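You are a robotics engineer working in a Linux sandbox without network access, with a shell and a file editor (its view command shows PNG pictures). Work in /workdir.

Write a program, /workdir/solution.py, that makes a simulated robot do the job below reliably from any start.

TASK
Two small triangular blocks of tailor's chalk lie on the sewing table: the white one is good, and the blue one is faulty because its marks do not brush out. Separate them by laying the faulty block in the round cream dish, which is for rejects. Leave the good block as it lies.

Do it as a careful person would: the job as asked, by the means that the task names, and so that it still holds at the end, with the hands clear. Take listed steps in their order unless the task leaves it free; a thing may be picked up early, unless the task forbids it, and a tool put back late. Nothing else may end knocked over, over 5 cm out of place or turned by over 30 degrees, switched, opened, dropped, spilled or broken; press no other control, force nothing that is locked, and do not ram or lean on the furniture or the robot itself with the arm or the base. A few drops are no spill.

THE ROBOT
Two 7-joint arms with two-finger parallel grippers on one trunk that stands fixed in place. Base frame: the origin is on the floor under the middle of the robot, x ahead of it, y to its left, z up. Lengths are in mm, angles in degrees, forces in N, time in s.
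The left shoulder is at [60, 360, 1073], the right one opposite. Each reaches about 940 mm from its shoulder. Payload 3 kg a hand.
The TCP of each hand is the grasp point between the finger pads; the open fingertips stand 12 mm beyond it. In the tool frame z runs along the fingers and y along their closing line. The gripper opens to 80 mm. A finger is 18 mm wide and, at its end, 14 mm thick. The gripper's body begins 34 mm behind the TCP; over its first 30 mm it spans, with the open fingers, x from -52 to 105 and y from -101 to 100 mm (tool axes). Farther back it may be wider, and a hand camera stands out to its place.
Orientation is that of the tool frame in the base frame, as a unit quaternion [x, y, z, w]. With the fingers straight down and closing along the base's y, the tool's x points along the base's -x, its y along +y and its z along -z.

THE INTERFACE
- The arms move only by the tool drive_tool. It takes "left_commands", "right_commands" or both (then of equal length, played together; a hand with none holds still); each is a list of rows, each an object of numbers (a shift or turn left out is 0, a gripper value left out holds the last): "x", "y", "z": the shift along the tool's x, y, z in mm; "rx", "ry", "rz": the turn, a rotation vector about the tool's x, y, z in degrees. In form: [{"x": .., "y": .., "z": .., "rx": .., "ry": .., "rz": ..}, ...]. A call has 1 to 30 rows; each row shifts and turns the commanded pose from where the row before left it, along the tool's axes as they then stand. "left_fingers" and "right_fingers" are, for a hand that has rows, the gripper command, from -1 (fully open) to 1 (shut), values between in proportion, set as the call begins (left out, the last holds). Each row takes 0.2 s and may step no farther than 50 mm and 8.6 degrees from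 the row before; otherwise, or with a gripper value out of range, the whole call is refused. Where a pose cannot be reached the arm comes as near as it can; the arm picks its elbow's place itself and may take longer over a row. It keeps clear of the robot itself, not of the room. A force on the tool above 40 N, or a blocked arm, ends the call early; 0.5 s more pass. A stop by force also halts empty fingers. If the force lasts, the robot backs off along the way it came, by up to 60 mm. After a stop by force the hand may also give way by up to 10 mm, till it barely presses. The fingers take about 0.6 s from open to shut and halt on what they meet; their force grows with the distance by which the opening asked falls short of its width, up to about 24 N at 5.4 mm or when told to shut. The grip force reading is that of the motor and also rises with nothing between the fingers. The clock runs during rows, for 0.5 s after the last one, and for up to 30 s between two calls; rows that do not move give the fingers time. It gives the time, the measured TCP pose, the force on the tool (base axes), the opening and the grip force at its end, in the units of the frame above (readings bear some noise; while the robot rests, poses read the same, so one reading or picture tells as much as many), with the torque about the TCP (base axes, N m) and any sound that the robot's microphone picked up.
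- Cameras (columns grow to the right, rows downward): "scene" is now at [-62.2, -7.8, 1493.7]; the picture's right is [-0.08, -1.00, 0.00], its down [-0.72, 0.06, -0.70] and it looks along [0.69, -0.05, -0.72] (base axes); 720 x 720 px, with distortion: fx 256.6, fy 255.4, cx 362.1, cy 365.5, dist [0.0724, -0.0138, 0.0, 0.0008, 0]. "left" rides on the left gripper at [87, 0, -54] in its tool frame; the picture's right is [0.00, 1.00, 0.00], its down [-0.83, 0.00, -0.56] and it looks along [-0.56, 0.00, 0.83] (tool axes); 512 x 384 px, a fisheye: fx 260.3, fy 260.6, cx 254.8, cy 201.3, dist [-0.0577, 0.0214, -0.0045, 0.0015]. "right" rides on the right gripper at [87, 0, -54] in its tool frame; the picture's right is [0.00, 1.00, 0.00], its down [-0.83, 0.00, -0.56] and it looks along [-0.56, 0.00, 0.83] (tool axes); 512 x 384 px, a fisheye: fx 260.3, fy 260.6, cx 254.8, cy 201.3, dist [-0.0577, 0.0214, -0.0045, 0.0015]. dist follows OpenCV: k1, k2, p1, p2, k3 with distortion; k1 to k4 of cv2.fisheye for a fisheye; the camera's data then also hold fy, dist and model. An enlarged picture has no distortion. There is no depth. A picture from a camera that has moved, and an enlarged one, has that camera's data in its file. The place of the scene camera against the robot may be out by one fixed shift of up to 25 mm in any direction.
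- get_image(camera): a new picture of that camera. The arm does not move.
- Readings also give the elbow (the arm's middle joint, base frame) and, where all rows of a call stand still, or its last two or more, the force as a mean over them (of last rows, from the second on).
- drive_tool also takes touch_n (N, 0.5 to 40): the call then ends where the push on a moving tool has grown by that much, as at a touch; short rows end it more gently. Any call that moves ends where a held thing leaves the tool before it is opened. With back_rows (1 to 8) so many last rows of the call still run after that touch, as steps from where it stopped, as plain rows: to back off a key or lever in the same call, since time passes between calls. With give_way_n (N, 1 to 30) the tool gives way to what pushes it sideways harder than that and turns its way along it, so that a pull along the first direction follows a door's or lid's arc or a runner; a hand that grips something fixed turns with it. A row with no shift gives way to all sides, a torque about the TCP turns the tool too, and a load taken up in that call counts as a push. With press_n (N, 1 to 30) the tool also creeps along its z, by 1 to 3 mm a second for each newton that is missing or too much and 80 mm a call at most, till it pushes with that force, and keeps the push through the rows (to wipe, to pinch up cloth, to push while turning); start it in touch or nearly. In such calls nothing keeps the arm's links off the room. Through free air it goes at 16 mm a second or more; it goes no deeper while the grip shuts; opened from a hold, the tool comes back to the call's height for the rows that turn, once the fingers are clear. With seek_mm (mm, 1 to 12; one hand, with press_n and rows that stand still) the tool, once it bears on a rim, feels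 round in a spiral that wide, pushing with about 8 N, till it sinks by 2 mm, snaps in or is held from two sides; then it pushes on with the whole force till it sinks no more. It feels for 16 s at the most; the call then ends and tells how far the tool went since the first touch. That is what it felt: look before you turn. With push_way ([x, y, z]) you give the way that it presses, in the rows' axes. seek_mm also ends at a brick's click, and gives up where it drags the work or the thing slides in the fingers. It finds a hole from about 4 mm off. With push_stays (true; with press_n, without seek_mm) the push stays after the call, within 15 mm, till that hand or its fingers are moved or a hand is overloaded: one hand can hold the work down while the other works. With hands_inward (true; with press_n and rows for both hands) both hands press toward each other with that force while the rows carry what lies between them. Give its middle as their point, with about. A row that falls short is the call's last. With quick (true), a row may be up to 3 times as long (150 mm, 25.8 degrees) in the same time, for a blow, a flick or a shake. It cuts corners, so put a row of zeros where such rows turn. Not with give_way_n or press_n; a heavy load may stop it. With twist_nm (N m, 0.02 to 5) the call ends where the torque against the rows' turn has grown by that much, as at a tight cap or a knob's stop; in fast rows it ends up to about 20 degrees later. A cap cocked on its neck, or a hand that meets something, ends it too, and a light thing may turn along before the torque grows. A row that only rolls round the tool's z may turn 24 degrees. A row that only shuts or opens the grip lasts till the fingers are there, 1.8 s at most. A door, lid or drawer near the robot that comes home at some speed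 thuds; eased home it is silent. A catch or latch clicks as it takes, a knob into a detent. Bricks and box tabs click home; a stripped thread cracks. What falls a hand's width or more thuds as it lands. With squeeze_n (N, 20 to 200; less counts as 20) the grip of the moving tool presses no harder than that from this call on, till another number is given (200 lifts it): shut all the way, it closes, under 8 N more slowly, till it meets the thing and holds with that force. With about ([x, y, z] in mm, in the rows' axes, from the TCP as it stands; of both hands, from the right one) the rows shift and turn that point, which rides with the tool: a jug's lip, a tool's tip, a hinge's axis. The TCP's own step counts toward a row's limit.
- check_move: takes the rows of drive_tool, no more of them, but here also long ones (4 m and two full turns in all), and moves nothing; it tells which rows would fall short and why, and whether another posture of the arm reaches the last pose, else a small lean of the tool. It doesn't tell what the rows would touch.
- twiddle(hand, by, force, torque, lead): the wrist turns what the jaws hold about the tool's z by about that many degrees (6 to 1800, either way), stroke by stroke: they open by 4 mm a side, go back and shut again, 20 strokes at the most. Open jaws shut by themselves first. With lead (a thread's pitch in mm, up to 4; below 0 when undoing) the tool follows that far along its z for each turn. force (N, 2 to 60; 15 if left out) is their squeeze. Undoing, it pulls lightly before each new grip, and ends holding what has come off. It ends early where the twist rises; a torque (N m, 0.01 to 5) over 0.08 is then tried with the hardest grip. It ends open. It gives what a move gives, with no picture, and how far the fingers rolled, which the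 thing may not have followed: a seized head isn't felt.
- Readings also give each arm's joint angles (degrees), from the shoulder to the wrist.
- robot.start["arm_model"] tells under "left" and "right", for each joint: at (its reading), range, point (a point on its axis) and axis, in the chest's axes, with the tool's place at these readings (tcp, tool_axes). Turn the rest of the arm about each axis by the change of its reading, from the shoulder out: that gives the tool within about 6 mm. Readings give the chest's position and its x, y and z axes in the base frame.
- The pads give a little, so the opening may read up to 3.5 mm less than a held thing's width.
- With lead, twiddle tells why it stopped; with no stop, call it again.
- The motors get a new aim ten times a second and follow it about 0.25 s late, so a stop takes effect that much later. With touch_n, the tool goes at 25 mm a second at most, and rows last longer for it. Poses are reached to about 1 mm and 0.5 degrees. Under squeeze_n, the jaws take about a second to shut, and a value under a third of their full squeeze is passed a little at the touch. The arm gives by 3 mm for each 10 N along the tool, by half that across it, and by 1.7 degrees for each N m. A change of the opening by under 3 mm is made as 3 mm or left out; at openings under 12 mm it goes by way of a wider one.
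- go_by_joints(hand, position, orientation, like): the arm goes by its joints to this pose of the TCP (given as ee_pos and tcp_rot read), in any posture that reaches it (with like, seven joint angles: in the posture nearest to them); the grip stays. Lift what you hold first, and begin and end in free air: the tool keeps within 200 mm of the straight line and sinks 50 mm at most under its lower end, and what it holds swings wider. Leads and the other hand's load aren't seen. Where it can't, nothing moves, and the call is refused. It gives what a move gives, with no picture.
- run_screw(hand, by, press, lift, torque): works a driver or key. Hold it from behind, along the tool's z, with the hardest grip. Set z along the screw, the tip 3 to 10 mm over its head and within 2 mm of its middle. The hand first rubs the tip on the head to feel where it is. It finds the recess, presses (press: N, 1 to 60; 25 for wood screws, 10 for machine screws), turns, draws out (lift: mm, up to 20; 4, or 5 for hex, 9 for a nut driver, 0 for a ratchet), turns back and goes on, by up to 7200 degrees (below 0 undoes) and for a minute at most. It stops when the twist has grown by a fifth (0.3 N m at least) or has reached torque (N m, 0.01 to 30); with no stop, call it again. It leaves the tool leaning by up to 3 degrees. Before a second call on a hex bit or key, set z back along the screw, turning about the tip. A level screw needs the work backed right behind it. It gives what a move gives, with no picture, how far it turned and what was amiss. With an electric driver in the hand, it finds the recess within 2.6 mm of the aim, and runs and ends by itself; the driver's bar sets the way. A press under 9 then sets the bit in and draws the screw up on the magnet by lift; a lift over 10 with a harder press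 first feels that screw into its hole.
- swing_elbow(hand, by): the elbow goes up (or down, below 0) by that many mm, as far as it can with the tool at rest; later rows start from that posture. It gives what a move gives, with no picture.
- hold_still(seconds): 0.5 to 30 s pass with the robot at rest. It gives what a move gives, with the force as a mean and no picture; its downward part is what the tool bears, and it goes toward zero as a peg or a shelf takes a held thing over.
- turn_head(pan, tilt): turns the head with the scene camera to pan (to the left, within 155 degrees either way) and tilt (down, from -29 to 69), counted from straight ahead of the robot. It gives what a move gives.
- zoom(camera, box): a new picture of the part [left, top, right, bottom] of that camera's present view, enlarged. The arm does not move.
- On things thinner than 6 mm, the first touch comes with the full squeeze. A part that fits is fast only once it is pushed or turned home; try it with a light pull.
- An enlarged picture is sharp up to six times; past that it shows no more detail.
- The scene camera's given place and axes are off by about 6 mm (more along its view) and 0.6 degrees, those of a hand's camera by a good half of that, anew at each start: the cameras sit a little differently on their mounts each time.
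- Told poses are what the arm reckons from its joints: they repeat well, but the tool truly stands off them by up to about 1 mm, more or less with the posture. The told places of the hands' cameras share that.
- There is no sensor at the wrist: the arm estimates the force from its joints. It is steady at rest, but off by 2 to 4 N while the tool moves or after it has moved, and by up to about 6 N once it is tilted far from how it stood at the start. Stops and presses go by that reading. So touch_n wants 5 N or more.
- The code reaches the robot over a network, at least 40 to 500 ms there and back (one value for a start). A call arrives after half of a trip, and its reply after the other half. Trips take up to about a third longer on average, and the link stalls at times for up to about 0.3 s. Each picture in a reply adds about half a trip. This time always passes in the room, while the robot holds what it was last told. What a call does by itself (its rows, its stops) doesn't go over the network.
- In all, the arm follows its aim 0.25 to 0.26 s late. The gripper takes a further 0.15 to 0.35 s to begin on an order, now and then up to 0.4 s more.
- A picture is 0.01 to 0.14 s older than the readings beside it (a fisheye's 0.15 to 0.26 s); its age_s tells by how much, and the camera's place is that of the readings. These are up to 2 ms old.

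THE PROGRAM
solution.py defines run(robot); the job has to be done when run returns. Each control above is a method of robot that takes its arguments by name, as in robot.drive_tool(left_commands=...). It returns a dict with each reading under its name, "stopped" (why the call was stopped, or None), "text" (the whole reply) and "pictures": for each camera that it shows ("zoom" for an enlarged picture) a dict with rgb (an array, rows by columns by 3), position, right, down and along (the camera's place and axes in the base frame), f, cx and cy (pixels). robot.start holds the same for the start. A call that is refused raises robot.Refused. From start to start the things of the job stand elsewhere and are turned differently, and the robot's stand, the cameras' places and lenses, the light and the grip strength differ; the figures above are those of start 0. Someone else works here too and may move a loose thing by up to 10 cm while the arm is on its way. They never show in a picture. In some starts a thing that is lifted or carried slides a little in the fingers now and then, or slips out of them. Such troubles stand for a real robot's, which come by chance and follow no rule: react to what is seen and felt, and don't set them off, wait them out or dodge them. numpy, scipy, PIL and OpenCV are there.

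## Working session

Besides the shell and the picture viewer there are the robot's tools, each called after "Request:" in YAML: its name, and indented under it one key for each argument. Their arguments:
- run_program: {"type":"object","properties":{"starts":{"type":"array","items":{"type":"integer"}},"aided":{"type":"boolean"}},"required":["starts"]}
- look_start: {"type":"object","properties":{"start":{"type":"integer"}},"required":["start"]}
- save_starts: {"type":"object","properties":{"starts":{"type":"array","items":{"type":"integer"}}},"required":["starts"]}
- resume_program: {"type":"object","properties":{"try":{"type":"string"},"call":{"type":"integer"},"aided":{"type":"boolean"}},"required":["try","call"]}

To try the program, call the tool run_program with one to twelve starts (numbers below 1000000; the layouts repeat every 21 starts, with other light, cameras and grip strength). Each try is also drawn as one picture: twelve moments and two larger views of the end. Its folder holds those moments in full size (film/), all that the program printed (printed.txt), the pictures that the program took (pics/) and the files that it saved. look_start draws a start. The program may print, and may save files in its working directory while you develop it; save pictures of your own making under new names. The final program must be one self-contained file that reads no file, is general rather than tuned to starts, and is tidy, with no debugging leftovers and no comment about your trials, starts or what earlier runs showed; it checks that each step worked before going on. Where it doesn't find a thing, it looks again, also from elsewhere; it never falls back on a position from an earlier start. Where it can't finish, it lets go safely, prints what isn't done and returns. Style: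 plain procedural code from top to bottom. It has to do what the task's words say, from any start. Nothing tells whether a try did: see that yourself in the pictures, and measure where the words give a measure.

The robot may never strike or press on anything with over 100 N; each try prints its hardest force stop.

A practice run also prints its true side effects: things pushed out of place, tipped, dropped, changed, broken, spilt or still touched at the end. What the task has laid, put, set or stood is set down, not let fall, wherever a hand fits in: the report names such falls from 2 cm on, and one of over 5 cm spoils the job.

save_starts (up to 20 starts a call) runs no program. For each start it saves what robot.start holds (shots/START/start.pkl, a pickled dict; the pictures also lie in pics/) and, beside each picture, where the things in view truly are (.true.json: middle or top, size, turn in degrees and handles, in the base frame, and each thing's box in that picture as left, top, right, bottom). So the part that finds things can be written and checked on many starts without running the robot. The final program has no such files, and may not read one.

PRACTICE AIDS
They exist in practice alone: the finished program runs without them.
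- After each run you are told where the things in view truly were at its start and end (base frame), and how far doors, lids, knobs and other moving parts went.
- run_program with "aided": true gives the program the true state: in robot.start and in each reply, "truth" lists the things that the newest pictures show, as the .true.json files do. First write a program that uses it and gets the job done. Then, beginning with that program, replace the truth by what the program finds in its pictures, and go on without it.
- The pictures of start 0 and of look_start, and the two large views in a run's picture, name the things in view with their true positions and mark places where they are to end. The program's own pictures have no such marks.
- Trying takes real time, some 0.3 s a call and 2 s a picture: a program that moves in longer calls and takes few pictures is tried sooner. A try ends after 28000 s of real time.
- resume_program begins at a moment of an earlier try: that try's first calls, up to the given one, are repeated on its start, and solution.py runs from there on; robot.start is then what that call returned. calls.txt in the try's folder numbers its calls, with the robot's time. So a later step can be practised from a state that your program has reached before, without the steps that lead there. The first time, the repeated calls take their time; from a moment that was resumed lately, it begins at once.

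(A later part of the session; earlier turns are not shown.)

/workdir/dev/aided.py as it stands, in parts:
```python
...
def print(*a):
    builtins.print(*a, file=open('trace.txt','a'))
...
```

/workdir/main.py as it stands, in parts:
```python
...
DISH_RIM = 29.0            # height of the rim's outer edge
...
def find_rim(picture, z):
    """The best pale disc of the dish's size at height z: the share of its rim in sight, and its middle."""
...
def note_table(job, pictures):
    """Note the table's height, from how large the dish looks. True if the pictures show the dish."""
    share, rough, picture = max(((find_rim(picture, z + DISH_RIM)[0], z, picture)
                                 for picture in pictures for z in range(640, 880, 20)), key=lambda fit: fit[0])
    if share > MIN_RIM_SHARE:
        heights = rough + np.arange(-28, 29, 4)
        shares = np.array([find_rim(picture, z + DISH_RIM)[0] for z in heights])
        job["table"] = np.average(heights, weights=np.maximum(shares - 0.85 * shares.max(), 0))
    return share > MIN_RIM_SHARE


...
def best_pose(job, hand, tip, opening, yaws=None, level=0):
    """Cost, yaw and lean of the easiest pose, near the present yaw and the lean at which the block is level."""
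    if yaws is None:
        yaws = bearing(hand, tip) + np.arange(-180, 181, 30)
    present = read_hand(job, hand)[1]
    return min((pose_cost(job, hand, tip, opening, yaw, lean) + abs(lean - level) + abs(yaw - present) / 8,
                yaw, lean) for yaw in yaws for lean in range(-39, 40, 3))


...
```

Request:
run_program:
  starts: [243]
  aided: true

```text
start 243: the program ran to its end; ended at 149 s after 87 calls; force stops 0; side effects: none; picture: runs/017_start243/film.png
truly, at the start (base frame, mm): tailor chalk middle [744.0, -203.0, 753.0], turned 109.0 degrees; button dish middle [659.0, -366.0, 767.0], turned -114.0 degrees; tailor chalk middle [801.0, -42.0, 753.0], turned -75.0 degrees
truly, at the end (base frame, mm): tailor chalk middle [659.0, -363.0, 760.0], turned -121.0 degrees; button dish middle [659.0, -367.0, 767.0], turned -114.0 degrees; tailor chalk middle [801.0, -42.0, 753.0], turned -75.0 degrees; pen cap middle [864.0, -267.0, 757.0], turned -18.0 degrees; felt pen middle [882.0, -208.0, 756.0], turned -18.0 degrees; sewing pedal middle [959.0, -410.0, 787.0], turned to -0.0 degrees (shut 0.0, open 12.0); stitch selector dial middle [1043.0, -72.0, 904.0], turned to 60.0 degrees (shut 0.0, open 180.0); stitch length dial middle [1044.0, -41.0, 984.0], turned to 100.0 degrees (shut 0.0, open 200.0); bobbin cover middle [1053.0, 190.0, 822.0], slid to 0.0 (shut 0.0, open 32.0); foot control middle [960.0, -410.0, 763.0], turned -90.0 degrees; lint brush middle [1011.0, -250.0, 754.0], turned 10.0 degrees; bobbin middle [1009.0, 333.0, 760.0], turned -90.0 degrees; reverse lever middle [1045.0, -24.0, 910.0], slid to -0.0 (shut 0.0, open 20.0); needle bar middle [1101.0, 189.0, 884.0], slid to 0.0 (shut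 0.0, open 26.0); empty bobbin middle [1009.0, 380.0, 760.0], turned -90.0 degrees; handwheel middle [1117.0, -153.0, 987.0], turned to -0.0 degrees (shut 0.0, open 360.0)
truly, parts that move: sewing pedal turns from 0 (shut) to 12 (open) degrees: -0 at the start, -0 to -0 on the way, -0 at the end; stitch selector dial turns from 0 (shut) to 180 (open) degrees: 60 at the start, 60 to 60 on the way, 60 at the end; stitch length dial turns from 0 (shut) to 200 (open) degrees: 100 at the start, 100 to 100 on the way, 100 at the end; reverse lever slides from 0 (shut) to 20 (open) mm: -0 at the start, -0 to -0 on the way, -0 at the end; handwheel turns from 0 (shut) to 360 (open) degrees: -0 at the start, -0 to -0 on the way, -0 at the end; bobbin cover slides from 0 (shut) to 32 (open) mm: 0 at the start, 0 to 0 on the way, 0 at the end; needle bar slides from 0 (shut) to 26 (open) mm: 0 at the start, 0 to 0 on the way, 0 at the end; power switch slides from 0 (shut) to 9 (open) mm: -0 at the start, -0 to -0 on the way, -0 at the end
prelude right 74 [([698.0, -310.0, 753.0], 0), ([659.0, -366.0, 767.0], 0)] 68
Done: the blue block lies in the dish.
```

```bash
cd /workdir && python3 dev/events.py 017 | cut -c1-300; cp main.py dev/main_v3.py; cp main.py solution.py
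```

```text
243 T746.9 (699,-304) |R t3.1 grip37.4@-36 STOP([693.3, -300.6, 792.0, 70.5, -35.8]ld thing left the tool; the commanded ) pick_upX |R t-0.2 grip36.9@-36 STOP([691.3, -297.9, 795.8, 72.2, -35.8]ld thing left the tool; the commanded ) pick_upX (707,-286) |R t0.2 grip37.4@-24 t12.0 rel (657,-362)
```

```bash
cd /workdir && sed -n '1,62p' main.py; echo ...; sed -n '/^def survey/,/^def other/p;/^def look_for_block/,/^def carry/p' main.py; awk 'length>110{print FILENAME": "FNR": "length}' main.py; wc -l main.py
```

```text
"""Lay the faulty blue tailor's chalk in the reject dish and leave the white one as it lies.

Lengths are in mm and angles in degrees. A hand's pose is the place and height of its
fingertips, its yaw about the vertical, and its lean about the fingers' closing line,
which keeps both tips level. `job` holds the robot, its latest readings and what was seen.
"""

from contextlib import suppress

import cv2
import numpy as np
from numpy.linalg import norm
from scipy.ndimage import map_coordinates
from scipy.spatial.transform import Rotation

# The things.
CHALK_WIDTH = 39.0         # from a flat side to the opposite corner
CHALK_RADIUS = 23.5        # from the middle to a corner
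CHALK_HEIGHT = 7.0
CHALK_AREA = 1100.0
DISH_RADIUS = 59.0
DISH_RIM = 29.0            # height of the rim's outer edge
DISH_HEIGHT = 34.0
DISH_FLOOR = 7.0
DISH_LEDGE = 12.0          # height of the step round the floor; fingers opened below it would wedge

# The robot.
SIDE = {"left": 1, "right": -1}
FINGERS_DOWN = Rotation.from_quat([0, 1, 0, 0])
ARM_LENGTH = 719.0         # from shoulder to wrist, stretched
WRIST_BACK, WRIST_ASIDE = 207.0, 88.0
ROW_SHIFT, ROW_TURN = 48.0, 8.4
WIDE_OPEN, GRASP_OPENING, RELEASE_OPENING = 80.0, 58.0, 45.0
PAD_OUTLINE = np.array([(8, 40, 10.8), (8, 50, 10.8), (8, 50, -4), (8, 40, -13)], float)
SHUT_FINGER_POINTS = np.array([(x, side * y, z) for x in (-9, 9) for side in (-1, 1)
                               for y, z in ((1, 12), (15, 12), (16, -4), (27, -20))])
BODY_POINTS = np.array([(x, y, -34) for x in np.linspace(-52, 105, 13)
                        for y in np.linspace(-101, 101, 15) if x < 55 or abs(y) < 30])
SIGHT_POINTS = np.linspace((87, 0, -54), (CHALK_RADIUS, 0, 12), 12)

# Heights of the fingertips over the table.
HOVER, CARRY, LOW, GRASP = 95.0, 46.0, 15.0, 1.5

# Fingertip places of the left hand in the base frame; the right hand's are mirrored.
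VIEWPOINTS = [(700, 230, 990), (620, 160, 1020), (760, 330, 1000), (670, 470, 980)]
PARKED = (500, 450, 1020)

# What counts as seen.
MIN_RIM_SHARE = 0.36
MIN_BLUENESS = 0.76
KNOWN_PLACE_BIAS = {"blue": 0.1, "white": -0.15}  # in doubt, a block is the one last seen there

# What it is worth, in degrees of lean, not to pass the block from hand to hand, and not to slide it.
RELAY_COST, SLIDE_COST = 30.0, 100.0

# The grid on which pictures are laid out as seen from above.
CELL = 1.5
GRID = np.moveaxis(np.mgrid[480:1040:CELL, -700:700:CELL], 0, -1)


# ---------------------------------------------------------------- moving

...
def survey(job):
    """Look down with both hands, from one viewpoint after another. True if block and dish were seen."""
    blue_seen = dish_seen = False
    for viewpoint in VIEWPOINTS:
        for hand in sorted(SIDE, key=lambda name: SIDE[name] * job["now"][name + "_ee_pos"][1]):
            send_to(job, hand, viewpoint)
        pictures = [take_picture(job, hand) for hand in SIDE]
        if "table" in job or note_table(job, pictures):
            dish_seen |= note_dish(job, pictures)
            blue_seen |= note_chalks(job, pictures)
        if blue_seen and dish_seen and "white" in job:
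            break
    return blue_seen and dish_seen


def in_dish(job, place):
    return norm(place[:2] - job["dish"]) < DISH_RADIUS - CHALK_WIDTH / 2


# ---------------------------------------------------------------- planning

def other(hand):
def look_for_block(job, hand):
    """Look with this hand and note what shows. True if the blue block does."""
    pictures = [take_picture(job, hand)]
    note_dish(job, pictures)
    return note_chalks(job, pictures)


def block_beneath(job, hand):
    """Whether the blue block was last seen beneath this hand."""
    return norm(job["blue"] - read_hand(job, hand)[0][:2]) < 15


def hover(job, hand):
    """Bring the hand above the blue block. True once the block shows beneath it, within its reach."""
    set_fingers(job, hand, GRASP_OPENING)
    beneath = False
    for _ in range(4):
        cost, yaw, lean = min(grasp_pose(job, hand), slide_pose(job, hand))
        if not np.isfinite(cost):
            return False
        if beneath and abs(yaw - read_hand(job, hand)[1]) < 20:
            return True
        if not move(job, hand, over(job, job["blue"], HOVER), yaw, lean):
            return False
        beneath = look_for_block(job, hand) and block_beneath(job, hand)
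    return False


def descend(job, hand, place, yaw, lean):
    """Come down gently to a little above the table. True if the way was free."""
    return (move(job, hand, over(job, place, CARRY), yaw, lean, step=15)
            and move(job, hand, over(job, place, LOW), yaw, lean, step=4, touch_n=7))


def slide(job, hand):
    """Draw a block that can't be pinched where it lies a short way, with shut fingertips on its top."""
    _, yaw, lean = slide_pose(job, hand)
    start, end = slide_stroke(job, hand)
    set_fingers(job, hand, 0)
    touch = feel_down(job, hand, start, -LOW, yaw, lean) if descend(job, hand, start, yaw, lean) else None
    if touch is not None:
        downward = read_tool(job, hand)[1].inv().apply([0, 0, -1]).tolist()
        move(job, hand, over(job, end, touch), yaw, lean, step=4, press_n=8, push_way=downward)


def pick_up(job, hand):
    """Pinch the blue block off the table. True if it is in the hand, at carrying height."""
    _, yaw, lean = grasp_pose(job, hand)
    place = grasp_place(job, yaw)
    if not descend(job, hand, place, yaw, lean):
        return False
    look_for_block(job, hand)
    touch = feel_down(job, hand, place, -LOW, yaw, lean) if block_beneath(job, hand) else None
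    if touch is None:
        return False
    job["table"] += touch
    move(job, hand, over(job, place, GRASP), yaw, lean)
    look_for_block(job, hand)
    if block_beneath(job, hand):
        if norm(grasp_place(job, yaw) - place) > 3.5:
            move(job, hand, over(job, grasp_place(job, yaw), GRASP), yaw, lean, step=3)
        set_fingers(job, hand, 0)
        if abs(job["now"][hand + "_opening"] - CHALK_WIDTH) < 5:
            rise(job, hand, CARRY)
            return holding(job, hand)
        set_fingers(job, hand, GRASP_OPENING)
    job["table"] -= max(touch, 0)  # without a grip, nothing shows that an early touch was the table
    return False


def carry(job, hand, place, floor, level):
main.py: 301: 111
main.py: 369: 112
592 main.py
```

```bash
cd /workdir && python3 - <<'E'
s=open('main.py').read()
def rep(a,b):
    global s
    assert s.count(a)==1,a
    s=s.replace(a,b)
rep('PAD_OUTLINE = np.array([(8, 40, 10.8), (8, 50, 10.8), (8, 50, -4), (8, 40, -13)], float)','''
# In the tool frame: an open pad's outline, the fingers, the gripper's body and the camera's line of sight.
PAD_OUTLINE = np.array([(8, 40, 10.8), (8, 50, 10.8), (8, 50, -4), (8, 40, -13)])''')
rep('''    share, rough, picture = max(((find_rim(picture, z + DISH_RIM)[0], z, picture)
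                                 for picture in pictures for z in range(640, 880, 20)), key=lambda fit: fit[0])
''','''    fits = [(find_rim(picture, z + DISH_RIM)[0], z, picture)
            for picture in pictures for z in range(640, 880, 20)]
    share, rough, picture = max(fits, key=lambda fit: fit[0])
''')
rep('Cost, yaw and lean of the easiest pose, near the present yaw and the lean at which the block is level.','Cost, yaw and lean of the easiest pose. level is the lean at which a held block lies flat.')
rep('''"""Bring the hand above the blue block. True once the block shows beneath it, within its reach."""''','''"""Bring the hand above the blue block, turned as it needs. True once the block shows beneath it."""''')
open('main.py','w').write(s)
import ast
t=ast.parse(s);names=[n.id for n in ast.walk(t) if isinstance(n,ast.Name) and isinstance(n.ctx,ast.Load)]
defs=[n.name for n in t.body if isinstance(n,ast.FunctionDef)]+[x.id for n in t.body if isinstance(n,ast.Assign) for x in ast.walk(n.targets[0]) if isinstance(x,ast.Name)]
print('unused',[d for d in defs if d not in names])
E
cp main.py solution.py
```

```text
unused ['run']
```

Request:
run_program:
  starts: [420,423,424,425,427,428,429,430,440,442,452,443]

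```text
start 420: the program ran to its end; ended at 82 s after 41 calls; force stops 0; side effects: none; picture: runs/018_start420/film.png
truly, at the start (base frame, mm): tailor chalk middle [738.0, 92.0, 753.0], turned -41.0 degrees; button dish middle [702.0, -117.0, 767.0], turned -16.0 degrees; tailor chalk middle [855.0, -9.0, 753.0], turned -113.0 degrees
truly, at the end (base frame, mm): tailor chalk middle [708.0, -112.0, 760.0], turned -66.0 degrees; button dish middle [702.0, -117.0, 767.0], turned -16.0 degrees; tailor chalk middle [855.0, -9.0, 753.0], turned -113.0 degrees; felt pen middle [932.0, -308.0, 756.0], turned -18.0 degrees; pen cap middle [914.0, -367.0, 757.0], turned -18.0 degrees; stitch length dial middle [1094.0, -141.0, 984.0], turned to 100.0 degrees (shut 0.0, open 200.0); stitch selector dial middle [1093.0, -172.0, 904.0], turned to 60.0 degrees (shut 0.0, open 180.0); fabric swatch middle [989.0, 408.0, 750.0], its own corners [[906.0, 451.0, 750.0], [912.0, 363.0, 750.0], [1071.0, 367.0, 750.0], [1065.0, 455.0, 750.0]], 100% lying open; bobbin middle [1059.0, 233.0, 760.0], turned -90.0 degrees; empty bobbin middle [1059.0, 280.0, 760.0], turned -90.0 degrees; empty bobbin middle [1059.0, 328.0, 760.0], turned -90.0 degrees
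truly, parts that move: stitch length dial turns from 0 (shut) to 200 (open) degrees: 100 at the start, 100 to 100 on the way, 100 at the end; stitch selector dial turns from 0 (shut) to 180 (open) degrees: 60 at the start, 60 to 60 on the way, 60 at the end; reverse lever slides from 0 (shut) to 20 (open) mm: -0 at the start, -0 to -0 on the way, -0 at the end; bobbin cover slides from 0 (shut) to 32 (open) mm: 0 at the start, 0 to 0 on the way, 0 at the end; needle bar slides from 0 (shut) to 26 (open) mm: 0 at the start, 0 to 0 on the way, 0 at the end; accessory drawer slides from 0 (shut) to 95 (open) mm: 0 at the start, 0 to 0 on the way, 0 at the end; presser foot slides from 0 (shut) to 9 (open) mm: 8 at the start, 8 to 8 on the way, 8 at the end
Done: the blue block lies in the dish.

start 423: the program ran to its end; ended at 79 s after 46 calls; force stops 0; side effects: none; picture: runs/018_start423/film.png
truly, at the start (base frame, mm): tailor chalk middle [641.0, 40.0, 753.0], turned -28.0 degrees; button dish middle [725.0, -272.0, 767.0], turned -12.0 degrees; tailor chalk middle [740.0, 261.0, 753.0], turned -113.0 degrees; pen cap middle [864.0, -317.0, 757.0], turned -18.0 degrees
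truly, at the end (base frame, mm): tailor chalk middle [727.0, -272.0, 760.0], turned -23.0 degrees; button dish middle [725.0, -272.0, 767.0], turned -12.0 degrees; tailor chalk middle [740.0, 261.0, 753.0], turned -113.0 degrees; pen cap middle [864.0, -317.0, 757.0], turned -18.0 degrees; felt pen middle [882.0, -258.0, 756.0], turned -18.0 degrees; stitch length dial middle [1044.0, -91.0, 984.0], turned to 100.0 degrees (shut 0.0, open 200.0); stitch selector dial middle [1043.0, -122.0, 904.0], turned to 60.0 degrees (shut 0.0, open 180.0); reverse lever middle [1045.0, -74.0, 910.0], slid to -0.0 (shut 0.0, open 20.0); bobbin middle [1009.0, 283.0, 760.0], turned -90.0 degrees; empty bobbin middle [1009.0, 330.0, 760.0], turned -90.0 degrees; lint brush middle [1011.0, -300.0, 754.0], turned 10.0 degrees; bobbin cover middle [1053.0, 140.0, 822.0], slid to 0.0 (shut 0.0, open 32.0); sewing pedal middle [959.0, -460.0, 787.0], turned to -0.0 degrees (shut 0.0, open 12.0); fabric swatch middle [939.0, 458.0, 750.0], its own corners [[856.0, 501.0, 750.0], [862.0, 413.0, 750.0], [1021.0, 417.0, 750.0], [1015.0, 505.0, 750.0]], 100% lying open; empty bobbin middle [1009.0, 378.0, 760.0], turned -90.0 degrees; foot control middle [960.0, -460.0, 763.0], turned -90.0 degrees
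truly, parts that move: bobbin cover slides from 0 (shut) to 32 (open) mm: 0 at the start, 0 to 0 on the way, 0 at the end; presser foot slides from 0 (shut) to 9 (open) mm: 8 at the start, 8 to 8 on the way, 8 at the end; stitch length dial turns from 0 (shut) to 200 (open) degrees: 100 at the start, 100 to 100 on the way, 100 at the end; stitch selector dial turns from 0 (shut) to 180 (open) degrees: 60 at the start, 60 to 60 on the way, 60 at the end; reverse lever slides from 0 (shut) to 20 (open) mm: -0 at the start, -0 to -0 on the way, -0 at the end; sewing pedal turns from 0 (shut) to 12 (open) degrees: -0 at the start, -0 to -0 on the way, -0 at the end; handwheel turns from 0 (shut) to 360 (open) degrees: -0 at the start, -0 to -0 on the way, -0 at the end; power switch slides from 0 (shut) to 9 (open) mm: -0 at the start, -0 to -0 on the way, -0 at the end
Done: the blue block lies in the dish.

start 424: the program ran to its end; ended at 61 s after 29 calls; force stops 0; side effects: none; picture: runs/018_start424/film.png
truly, at the start (base frame, mm): tailor chalk middle [704.0, 143.0, 753.0], turned -143.0 degrees; button dish middle [807.0, -273.0, 767.0], turned -93.0 degrees; tailor chalk middle [718.0, 460.0, 753.0], turned -84.0 degrees
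truly, at the end (base frame, mm): tailor chalk middle [809.0, -271.0, 760.0], turned -143.0 degrees; button dish middle [807.0, -273.0, 767.0], turned -93.0 degrees; tailor chalk middle [718.0, 460.0, 753.0], turned -84.0 degrees; pen cap middle [914.0, -267.0, 757.0], turned -18.0 degrees; felt pen middle [932.0, -209.0, 756.0], turned -18.0 degrees; sewing pedal middle [1009.0, -410.0, 787.0], turned to -0.0 degrees (shut 0.0, open 12.0); thread tension dial middle [1121.0, 154.0, 1020.0], turned to 41.1 degrees (shut 0.0, open 110.0); foot control middle [1010.0, -410.0, 763.0], turned -90.0 degrees; stitch selector dial middle [1093.0, -72.0, 904.0], turned to 60.0 degrees (shut 0.0, open 180.0); stitch length dial middle [1094.0, -41.0, 984.0], turned to 100.0 degrees (shut 0.0, open 200.0); lint brush middle [1061.0, -250.0, 754.0], turned 10.0 degrees; bobbin cover middle [1103.0, 190.0, 822.0], slid to 0.0 (shut 0.0, open 32.0); bobbin middle [1059.0, 332.0, 760.0], turned -90.0 degrees
truly, parts that move: bobbin cover slides from 0 (shut) to 32 (open) mm: 0 at the start, 0 to 0 on the way, 0 at the end; sewing pedal turns from 0 (shut) to 12 (open) degrees: -0 at the start, -0 to -0 on the way, -0 at the end; stitch selector dial turns from 0 (shut) to 180 (open) degrees: 60 at the start, 60 to 60 on the way, 60 at the end; stitch length dial turns from 0 (shut) to 200 (open) degrees: 100 at the start, 100 to 100 on the way, 100 at the end; reverse lever slides from 0 (shut) to 20 (open) mm: -0 at the start, -0 to -0 on the way, -0 at the end; accessory drawer slides from 0 (shut) to 95 (open) mm: 0 at the start, 0 to 0 on the way, 0 at the end; handwheel turns from 0 (shut) to 360 (open) degrees: -0 at the start, -0 to -0 on the way, -0 at the end; stitch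 width dial turns from 0 (shut) to 88 (open) degrees: 0 at the start, 0 to 0 on the way, 0 at the end
Done: the blue block lies in the dish.

start 425: the program ran to its end; ended at 46 s after 29 calls; force stops 0; side effects: none; picture: runs/018_start425/film.png
truly, at the start (base frame, mm): tailor chalk middle [698.0, 172.0, 753.0], turned -162.0 degrees; button dish middle [741.0, -3.0, 767.0], turned 151.0 degrees; tailor chalk middle [786.0, 196.0, 753.0], turned 33.0 degrees
truly, at the end (base frame, mm): tailor chalk middle [742.0, -3.0, 760.0], turned -148.0 degrees; button dish middle [741.0, -3.0, 767.0], turned 151.0 degrees; tailor chalk middle [786.0, 196.0, 753.0], turned 33.0 degrees; pen cap middle [914.0, -317.0, 757.0], turned -18.0 degrees; felt pen middle [932.0, -258.0, 756.0], turned -18.0 degrees; stitch length dial middle [1094.0, -91.0, 984.0], turned to 100.0 degrees (shut 0.0, open 200.0); stitch selector dial middle [1093.0, -122.0, 904.0], turned to 60.0 degrees (shut 0.0, open 180.0); reverse lever middle [1095.0, -74.0, 910.0], slid to -0.0 (shut 0.0, open 20.0); bobbin middle [1059.0, 283.0, 760.0], turned -90.0 degrees; thread tension dial middle [1121.0, 104.0, 1020.0], turned to 41.1 degrees (shut 0.0, open 110.0); sewing pedal middle [1009.0, -460.0, 787.0], turned to -0.0 degrees (shut 0.0, open 12.0); stitch width dial middle [1121.0, -93.0, 1020.0], turned to 0.0 degrees (shut 0.0, open 88.0); empty bobbin middle [1059.0, 330.0, 760.0], turned -90.0 degrees; fabric swatch middle [989.0, 458.0, 750.0], its own corners [[906.0, 501.0, 750.0], [912.0, 413.0, 750.0], [1071.0, 417.0, 750.0], [1065.0, 505.0, 750.0]], 100% lying open; lint brush middle [1061.0, -300.0, 754.0], turned 10.0 degrees
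truly, parts that move: stitch length dial turns from 0 (shut) to 200 (open) degrees: 100 at the start, 100 to 100 on the way, 100 at the end; stitch selector dial turns from 0 (shut) to 180 (open) degrees: 60 at the start, 60 to 60 on the way, 60 at the end; reverse lever slides from 0 (shut) to 20 (open) mm: -0 at the start, -0 to -0 on the way, -0 at the end; sewing pedal turns from 0 (shut) to 12 (open) degrees: -0 at the start, -0 to -0 on the way, -0 at the end; stitch width dial turns from 0 (shut) to 88 (open) degrees: 0 at the start, 0 to 0 on the way, 0 at the end; thread tension dial turns from 0 (shut) to 110 (open) degrees: 41.1 at the start, 41.1 to 41.1 on the way, 41.1 at the end; bobbin cover slides from 0 (shut) to 32 (open) mm: 0 at the start, 0 to 0 on the way, 0 at the end; accessory drawer slides from 0 (shut) to 95 (open) mm: 0 at the start, 0 to 0 on the way, 0 at the end
Done: the blue block lies in the dish.

start 427: the program ran to its end; ended at 65 s after 41 calls; force stops 0; side effects: none; picture: runs/018_start427/film.png
truly, at the start (base frame, mm): tailor chalk middle [696.0, 8.0, 753.0], turned -169.0 degrees; button dish middle [745.0, -346.0, 767.0], turned 69.0 degrees; tailor chalk middle [867.0, 368.0, 753.0], turned 111.0 degrees
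truly, at the end (base frame, mm): tailor chalk middle [750.0, -354.0, 760.0], turned -148.0 degrees; button dish middle [745.0, -346.0, 767.0], turned 69.0 degrees; tailor chalk middle [867.0, 368.0, 753.0], turned 111.0 degrees; felt pen middle [932.0, -308.0, 756.0], turned -18.0 degrees; pen cap middle [914.0, -367.0, 757.0], turned -18.0 degrees; stitch length dial middle [1094.0, -141.0, 984.0], turned to 100.0 degrees (shut 0.0, open 200.0); stitch selector dial middle [1093.0, -172.0, 904.0], turned to 60.0 degrees (shut 0.0, open 180.0); fabric swatch middle [989.0, 408.0, 750.0], its own corners [[906.0, 451.0, 750.0], [912.0, 363.0, 750.0], [1071.0, 367.0, 750.0], [1065.0, 455.0, 750.0]], 100% lying open; bobbin middle [1059.0, 233.0, 760.0], turned -90.0 degrees; empty bobbin middle [1059.0, 280.0, 760.0], turned -90.0 degrees; empty bobbin middle [1059.0, 328.0, 760.0], turned -90.0 degrees
truly, parts that move: stitch length dial turns from 0 (shut) to 200 (open) degrees: 100 at the start, 100 to 100 on the way, 100 at the end; stitch selector dial turns from 0 (shut) to 180 (open) degrees: 60 at the start, 60 to 60 on the way, 60 at the end; reverse lever slides from 0 (shut) to 20 (open) mm: -0 at the start, -0 to -0 on the way, -0 at the end; bobbin cover slides from 0 (shut) to 32 (open) mm: 0 at the start, 0 to 0 on the way, 0 at the end; accessory drawer slides from 0 (shut) to 95 (open) mm: 0 at the start, 0 to 0 on the way, 0 at the end; sewing pedal turns from 0 (shut) to 12 (open) degrees: -0 at the start, -0 to -0 on the way, -0 at the end
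Done: the blue block lies in the dish.

start 428: the program ran to its end; ended at 70 s after 42 calls; force stops 0; side effects: none; picture: runs/018_start428/film.png
truly, at the start (base frame, mm): tailor chalk middle [620.0, 256.0, 753.0], turned 84.0 degrees; button dish middle [789.0, 100.0, 767.0], turned 166.0 degrees; tailor chalk middle [739.0, 339.0, 753.0], turned -48.0 degrees; felt pen middle [882.0, -209.0, 756.0], turned -18.0 degrees; pen cap middle [864.0, -267.0, 757.0], turned -18.0 degrees
truly, at the end (base frame, mm): tailor chalk middle [786.0, 106.0, 760.0], turned 71.0 degrees; button dish middle [789.0, 100.0, 767.0], turned 166.0 degrees; tailor chalk middle [739.0, 339.0, 753.0], turned -48.0 degrees; pen cap middle [864.0, -267.0, 757.0], turned -18.0 degrees; felt pen middle [882.0, -209.0, 756.0], turned -18.0 degrees; thread tension dial middle [1071.0, 154.0, 1020.0], turned to 41.1 degrees (shut 0.0, open 110.0); sewing pedal middle [959.0, -410.0, 787.0], turned to -0.0 degrees (shut 0.0, open 12.0); stitch selector dial middle [1043.0, -72.0, 904.0], turned to 60.0 degrees (shut 0.0, open 180.0); stitch length dial middle [1044.0, -41.0, 984.0], turned to 100.0 degrees (shut 0.0, open 200.0); foot control middle [960.0, -410.0, 763.0], turned -90.0 degrees; bobbin cover middle [1053.0, 190.0, 822.0], slid to 0.0 (shut 0.0, open 32.0); lint brush middle [1011.0, -250.0, 754.0], turned 10.0 degrees; needle position dial middle [1071.0, 67.0, 1020.0], turned to 24.0 degrees (shut 0.0, open 48.0); bobbin middle [1009.0, 332.0, 760.0], turned -90.0 degrees; reverse lever middle [1045.0, -24.0, 910.0], slid to -0.0 (shut 0.0, open 20.0); stitch width dial middle [1071.0, -44.0, 1020.0], turned to 0.0 degrees (shut 0.0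, open 88.0)
truly, parts that move: sewing pedal turns from 0 (shut) to 12 (open) degrees: -0 at the start, -0 to -0 on the way, -0 at the end; stitch selector dial turns from 0 (shut) to 180 (open) degrees: 60 at the start, 60 to 60 on the way, 60 at the end; stitch length dial turns from 0 (shut) to 200 (open) degrees: 100 at the start, 100 to 100 on the way, 100 at the end; reverse lever slides from 0 (shut) to 20 (open) mm: -0 at the start, -0 to -0 on the way, -0 at the end; stitch width dial turns from 0 (shut) to 88 (open) degrees: 0 at the start, 0 to 0 on the way, 0 at the end; handwheel turns from 0 (shut) to 360 (open) degrees: -0 at the start, -0 to -0 on the way, -0 at the end; thread tension dial turns from 0 (shut) to 110 (open) degrees: 41.1 at the start, 41.1 to 41.1 on the way, 41.1 at the end; bobbin cover slides from 0 (shut) to 32 (open) mm: 0 at the start, 0 to 0 on the way, 0 at the end
Done: the blue block lies in the dish.

start 429: the program ran to its end; ended at 98 s after 54 calls; force stops 0; side effects: none; picture: runs/018_start429/film.png
truly, at the start (base frame, mm): tailor chalk middle [662.0, 314.0, 753.0], turned -67.0 degrees; button dish middle [786.0, -131.0, 767.0], turned -125.0 degrees; tailor chalk middle [857.0, 304.0, 753.0], turned -88.0 degrees
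truly, at the end (base frame, mm): tailor chalk middle [791.0, -127.0, 760.0], turned -73.0 degrees; button dish middle [786.0, -131.0, 767.0], turned -125.0 degrees; tailor chalk middle [857.0, 304.0, 753.0], turned -88.0 degrees; pen cap middle [914.0, -317.0, 757.0], turned -18.0 degrees; felt pen middle [932.0, -258.0, 756.0], turned -18.0 degrees; stitch length dial middle [1094.0, -91.0, 984.0], turned to 100.0 degrees (shut 0.0, open 200.0); stitch selector dial middle [1093.0, -122.0, 904.0], turned to 60.0 degrees (shut 0.0, open 180.0); reverse lever middle [1095.0, -74.0, 910.0], slid to -0.0 (shut 0.0, open 20.0); bobbin middle [1059.0, 283.0, 760.0], turned -90.0 degrees; sewing pedal middle [1009.0, -460.0, 787.0], turned to -0.0 degrees (shut 0.0, open 12.0); empty bobbin middle [1059.0, 330.0, 760.0], turned -90.0 degrees; fabric swatch middle [989.0, 458.0, 750.0], its own corners [[906.0, 501.0, 750.0], [912.0, 413.0, 750.0], [1071.0, 417.0, 750.0], [1065.0, 505.0, 750.0]], 100% lying open; lint brush middle [1061.0, -300.0, 754.0], turned 10.0 degrees
truly, parts that move: stitch length dial turns from 0 (shut) to 200 (open) degrees: 100 at the start, 100 to 100 on the way, 100 at the end; stitch selector dial turns from 0 (shut) to 180 (open) degrees: 60 at the start, 60 to 60 on the way, 60 at the end; reverse lever slides from 0 (shut) to 20 (open) mm: -0 at the start, -0 to -0 on the way, -0 at the end; sewing pedal turns from 0 (shut) to 12 (open) degrees: -0 at the start, -0 to -0 on the way, -0 at the end; bobbin cover slides from 0 (shut) to 32 (open) mm: 0 at the start, 0 to 0 on the way, 0 at the end; accessory drawer slides from 0 (shut) to 95 (open) mm: 0 at the start, 0 to 0 on the way, 0 at the end; needle position dial turns from 0 (shut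) to 48 (open) degrees: 24 at the start, 24 to 24 on the way, 24 at the end; handwheel turns from 0 (shut) to 360 (open) degrees: -0 at the start, -0 to -0 on the way, -0 at the end
Done: the blue block lies in the dish.

start 430: the program ran to its end; ended at 49 s after 30 calls; force stops 0; side effects: none; picture: runs/018_start430/film.png
truly, at the start (base frame, mm): tailor chalk middle [795.0, 85.0, 753.0], turned 40.0 degrees; button dish middle [702.0, -128.0, 767.0], turned -70.0 degrees; tailor chalk middle [779.0, -10.0, 753.0], turned -102.0 degrees; bobbin cover middle [1053.0, 140.0, 822.0], slid to 0.0 (shut 0.0, open 32.0); bobbin middle [1009.0, 283.0, 760.0], turned -90.0 degrees
truly, at the end (base frame, mm): tailor chalk middle [705.0, -123.0, 760.0], turned 22.0 degrees; button dish middle [702.0, -128.0, 767.0], turned -70.0 degrees; tailor chalk middle [779.0, -10.0, 753.0], turned -102.0 degrees; pen cap middle [864.0, -317.0, 757.0], turned -18.0 degrees; felt pen middle [882.0, -258.0, 756.0], turned -18.0 degrees; stitch length dial middle [1044.0, -91.0, 984.0], turned to 100.0 degrees (shut 0.0, open 200.0); stitch selector dial middle [1043.0, -122.0, 904.0], turned to 60.0 degrees (shut 0.0, open 180.0); reverse lever middle [1045.0, -74.0, 910.0], slid to -0.0 (shut 0.0, open 20.0); bobbin middle [1009.0, 283.0, 760.0], turned -90.0 degrees; empty bobbin middle [1009.0, 330.0, 760.0], turned -90.0 degrees; bobbin cover middle [1053.0, 140.0, 822.0], slid to 0.0 (shut 0.0, open 32.0); lint brush middle [1011.0, -300.0, 754.0], turned 10.0 degrees; sewing pedal middle [959.0, -460.0, 787.0], turned to -0.0 degrees (shut 0.0, open 12.0); fabric swatch middle [939.0, 458.0, 750.0], its own corners [[856.0, 501.0,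 750.0], [862.0, 413.0, 750.0], [1021.0, 417.0, 750.0], [1015.0, 505.0, 750.0]], 100% lying open; empty bobbin middle [1009.0, 378.0, 760.0], turned -90.0 degrees; handwheel middle [1117.0, -203.0, 987.0], turned to -0.0 degrees (shut 0.0, open 360.0)
truly, parts that move: bobbin cover slides from 0 (shut) to 32 (open) mm: 0 at the start, 0 to 0 on the way, 0 at the end; needle bar slides from 0 (shut) to 26 (open) mm: 0 at the start, 0 to 0 on the way, 0 at the end; presser foot slides from 0 (shut) to 9 (open) mm: 8 at the start, 8 to 8 on the way, 8 at the end; stitch length dial turns from 0 (shut) to 200 (open) degrees: 100 at the start, 100 to 100 on the way, 100 at the end; stitch selector dial turns from 0 (shut) to 180 (open) degrees: 60 at the start, 60 to 60 on the way, 60 at the end; reverse lever slides from 0 (shut) to 20 (open) mm: -0 at the start, -0 to -0 on the way, -0 at the end; sewing pedal turns from 0 (shut) to 12 (open) degrees: -0 at the start, -0 to -0 on the way, -0 at the end; handwheel turns from 0 (shut) to 360 (open) degrees: -0 at the start, -0 to -0 on the way, -0 at the end
Done: the blue block lies in the dish.

start 440: the program ran to its end; ended at 48 s after 29 calls; force stops 0; side effects: none; picture: runs/018_start440/film.png
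truly, at the start (base frame, mm): tailor chalk middle [803.0, 161.0, 753.0], turned 89.0 degrees; button dish middle [765.0, -16.0, 767.0], turned 44.0 degrees; tailor chalk middle [741.0, 227.0, 753.0], turned 83.0 degrees; pen cap middle [914.0, -317.0, 757.0], turned -18.0 degrees; felt pen middle [932.0, -258.0, 756.0], turned -18.0 degrees
truly, at the end (base frame, mm): tailor chalk middle [764.0, -10.0, 760.0], turned 63.0 degrees; button dish middle [765.0, -16.0, 767.0], turned 44.0 degrees; tailor chalk middle [741.0, 227.0, 753.0], turned 83.0 degrees; pen cap middle [914.0, -317.0, 757.0], turned -18.0 degrees; felt pen middle [932.0, -258.0, 756.0], turned -18.0 degrees; stitch length dial middle [1094.0, -91.0, 984.0], turned to 100.0 degrees (shut 0.0, open 200.0); stitch selector dial middle [1093.0, -122.0, 904.0], turned to 60.0 degrees (shut 0.0, open 180.0); bobbin middle [1059.0, 283.0, 760.0], turned -90.0 degrees; sewing pedal middle [1009.0, -460.0, 787.0], turned to -0.0 degrees (shut 0.0, open 12.0); empty bobbin middle [1059.0, 330.0, 760.0], turned -90.0 degrees; lint brush middle [1061.0, -300.0, 754.0], turned 10.0 degrees; fabric swatch middle [989.0, 458.0, 750.0], its own corners [[906.0, 501.0, 750.0], [912.0, 413.0, 750.0], [1071.0, 417.0, 750.0], [1065.0, 505.0, 750.0]], 100% lying open
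truly, parts that move: stitch length dial turns from 0 (shut) to 200 (open) degrees: 100 at the start, 100 to 100 on the way, 100 at the end; stitch selector dial turns from 0 (shut) to 180 (open) degrees: 60 at the start, 60 to 60 on the way, 60 at the end; reverse lever slides from 0 (shut) to 20 (open) mm: -0 at the start, -0 to -0 on the way, -0 at the end; sewing pedal turns from 0 (shut) to 12 (open) degrees: -0 at the start, -0 to -0 on the way, -0 at the end; bobbin cover slides from 0 (shut) to 32 (open) mm: 0 at the start, 0 to 0 on the way, 0 at the end; presser foot slides from 0 (shut) to 9 (open) mm: 8 at the start, 8 to 8 on the way, 8 at the end; accessory drawer slides from 0 (shut) to 95 (open) mm: 0 at the start, 0 to 0 on the way, 0 at the end
Done: the blue block lies in the dish.

start 442: the program ran to its end; ended at 50 s after 29 calls; force stops 0; side effects: none; picture: runs/018_start442/film.png
truly, at the start (base frame, mm): tailor chalk middle [818.0, 44.0, 753.0], turned 46.0 degrees; button dish middle [670.0, -19.0, 767.0], turned 90.0 degrees; tailor chalk middle [671.0, 473.0, 753.0], turned 151.0 degrees; pen cap middle [864.0, -317.0, 757.0], turned -18.0 degrees; felt pen middle [882.0, -258.0, 756.0], turned -18.0 degrees
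truly, at the end (base frame, mm): tailor chalk middle [666.0, -13.0, 760.0], turned 57.0 degrees; button dish middle [670.0, -19.0, 767.0], turned 90.0 degrees; tailor chalk middle [671.0, 473.0, 753.0], turned 151.0 degrees; pen cap middle [864.0, -317.0, 757.0], turned -18.0 degrees; felt pen middle [882.0, -258.0, 756.0], turned -18.0 degrees; stitch length dial middle [1044.0, -91.0, 984.0], turned to 100.0 degrees (shut 0.0, open 200.0); stitch selector dial middle [1043.0, -122.0, 904.0], turned to 60.0 degrees (shut 0.0, open 180.0); reverse lever middle [1045.0, -74.0, 910.0], slid to -0.0 (shut 0.0, open 20.0); thread tension dial middle [1071.0, 104.0, 1020.0], turned to 41.1 degrees (shut 0.0, open 110.0); bobbin middle [1009.0, 283.0, 760.0], turned -90.0 degrees; stitch width dial middle [1071.0, -93.0, 1020.0], turned to 0.0 degrees (shut 0.0, open 88.0); empty bobbin middle [1009.0, 330.0, 760.0], turned -90.0 degrees; lint brush middle [1011.0, -300.0, 754.0], turned 10.0 degrees; bobbin cover middle [1053.0, 140.0, 822.0], slid to 0.0 (shut 0.0, open 32.0); sewing pedal middle [959.0, -460.0, 787.0], turned to -0.0 degrees (shut 0.0, open 12.0); fabric swatch middle [939.0, 458.0, 750.0], its own corners [[856.0, 501.0, 750.0], [862.0, 413.0, 750.0], [1021.0, 417.0, 750.0], [1015.0, 505.0, 750.0]], 100% lying open
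truly, parts that move: thread tension dial turns from 0 (shut) to 110 (open) degrees: 41.1 at the start, 41.1 to 41.1 on the way, 41.1 at the end; bobbin cover slides from 0 (shut) to 32 (open) mm: 0 at the start, 0 to 0 on the way, 0 at the end; needle position dial turns from 0 (shut) to 48 (open) degrees: 24 at the start, 24 to 24 on the way, 24 at the end; presser foot slides from 0 (shut) to 9 (open) mm: 8 at the start, 8 to 8 on the way, 8 at the end; stitch length dial turns from 0 (shut) to 200 (open) degrees: 100 at the start, 100 to 100 on the way, 100 at the end; stitch selector dial turns from 0 (shut) to 180 (open) degrees: 60 at the start, 60 to 60 on the way, 60 at the end; reverse lever slides from 0 (shut) to 20 (open) mm: -0 at the start, -0 to -0 on the way, -0 at the end; stitch width dial turns from 0 (shut) to 88 (open) degrees: 0 at the start, 0 to 0 on the way, 0 at the end
Done: the blue block lies in the dish.

start 452: the program ran to its end; ended at 60 s after 29 calls; force stops 0; side effects: none; picture: runs/018_start452/film.png
truly, at the start (base frame, mm): tailor chalk middle [851.0, -203.0, 753.0], turned -62.0 degrees; button dish middle [692.0, -182.0, 767.0], turned -95.0 degrees; tailor chalk middle [668.0, 282.0, 753.0], turned -111.0 degrees
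truly, at the end (base frame, mm): tailor chalk middle [697.0, -176.0, 760.0], turned -75.0 degrees; button dish middle [692.0, -182.0, 767.0], turned -95.0 degrees; tailor chalk middle [668.0, 282.0, 753.0], turned -111.0 degrees; pen cap middle [914.0, -317.0, 757.0], turned -18.0 degrees; felt pen middle [932.0, -258.0, 756.0], turned -18.0 degrees; stitch length dial middle [1094.0, -91.0, 984.0], turned to 100.0 degrees (shut 0.0, open 200.0); stitch selector dial middle [1093.0, -122.0, 904.0], turned to 60.0 degrees (shut 0.0, open 180.0); reverse lever middle [1095.0, -74.0, 910.0], slid to -0.0 (shut 0.0, open 20.0); bobbin middle [1059.0, 283.0, 760.0], turned -90.0 degrees; sewing pedal middle [1009.0, -460.0, 787.0], turned to -0.0 degrees (shut 0.0, open 12.0); empty bobbin middle [1059.0, 330.0, 760.0], turned -90.0 degrees; fabric swatch middle [989.0, 458.0, 750.0], its own corners [[906.0, 501.0, 750.0], [912.0, 413.0, 750.0], [1071.0, 417.0, 750.0], [1065.0, 505.0, 750.0]], 100% lying open; lint brush middle [1061.0, -300.0, 754.0], turned 10.0 degrees
truly, parts that move: stitch length dial turns from 0 (shut) to 200 (open) degrees: 100 at the start, 100 to 100 on the way, 100 at the end; stitch selector dial turns from 0 (shut) to 180 (open) degrees: 60 at the start, 60 to 60 on the way, 60 at the end; reverse lever slides from 0 (shut) to 20 (open) mm: -0 at the start, -0 to -0 on the way, -0 at the end; sewing pedal turns from 0 (shut) to 12 (open) degrees: -0 at the start, -0 to -0 on the way, -0 at the end; power switch slides from 0 (shut) to 9 (open) mm: -0 at the start, -0 to -0 on the way, -0 at the end; handwheel turns from 0 (shut) to 360 (open) degrees: -0 at the start, -0 to -0 on the way, -0 at the end; accessory drawer slides from 0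 (shut) to 95 (open) mm: 0 at the start, 0 to 0 on the way, 0 at the end; bobbin cover slides from 0 (shut) to 32 (open) mm: 0 at the start, 0 to 0 on the way, 0 at the end
Done: the blue block lies in the dish.

start 443: the program ran to its end; ended at 63 s after 31 calls; force stops 0; side effects: none; picture: runs/018_start443/film.png
truly, at the start (base frame, mm): tailor chalk middle [732.0, 135.0, 753.0], turned -48.0 degrees; button dish middle [727.0, -480.0, 767.0], turned -104.0 degrees; tailor chalk middle [664.0, -204.0, 753.0], turned -127.0 degrees
truly, at the end (base frame, mm): tailor chalk middle [725.0, -474.0, 760.0], turned -41.0 degrees; button dish middle [727.0, -480.0, 767.0], turned -104.0 degrees; tailor chalk middle [664.0, -204.0, 753.0], turned -127.0 degrees; felt pen middle [882.0, -308.0, 756.0], turned -18.0 degrees; pen cap middle [864.0, -367.0, 757.0], turned -18.0 degrees; stitch length dial middle [1044.0, -141.0, 984.0], turned to 100.0 degrees (shut 0.0, open 200.0); stitch selector dial middle [1043.0, -172.0, 904.0], turned to 60.0 degrees (shut 0.0, open 180.0); reverse lever middle [1045.0, -124.0, 910.0], slid to -0.0 (shut 0.0, open 20.0); fabric swatch middle [939.0, 408.0, 750.0], its own corners [[856.0, 451.0, 750.0], [862.0, 363.0, 750.0], [1021.0, 367.0, 750.0], [1015.0, 455.0, 750.0]], 100% lying open; bobbin middle [1009.0, 233.0, 760.0], turned -90.0 degrees; empty bobbin middle [1009.0, 280.0, 760.0], turned -90.0 degrees; empty bobbin middle [1009.0, 328.0, 760.0], turned -90.0 degrees; bobbin tray middle [1030.0, 280.0, 756.0], turned -90.0 degrees; lint brush middle [1011.0, -350.0, 754.0], turned 10.0 degrees; bobbin cover middle [1053.0, 90.0, 822.0], slid to 0.0 (shut 0.0, open 32.0); bobbin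 middle [1051.0, 232.0, 760.0], turned -90.0 degrees
truly, parts that move: bobbin cover slides from 0 (shut) to 32 (open) mm: 0 at the start, 0 to 0 on the way, 0 at the end; stitch length dial turns from 0 (shut) to 200 (open) degrees: 100 at the start, 100 to 100 on the way, 100 at the end; stitch selector dial turns from 0 (shut) to 180 (open) degrees: 60 at the start, 60 to 60 on the way, 60 at the end; reverse lever slides from 0 (shut) to 20 (open) mm: -0 at the start, -0 to -0 on the way, -0 at the end; handwheel turns from 0 (shut) to 360 (open) degrees: -0 at the start, -0 to -0 on the way, -0 at the end; sewing pedal turns from 0 (shut) to 12 (open) degrees: -0 at the start, -0 to -0 on the way, -0 at the end; needle bar slides from 0 (shut) to 26 (open) mm: 0 at the start, 0 to 0 on the way, 0 at the end; presser foot slides from 0 (shut) to 9 (open) mm: 8 at the start, 8 to 8 on the way, 8 at the end
Done: the blue block lies in the dish.
```

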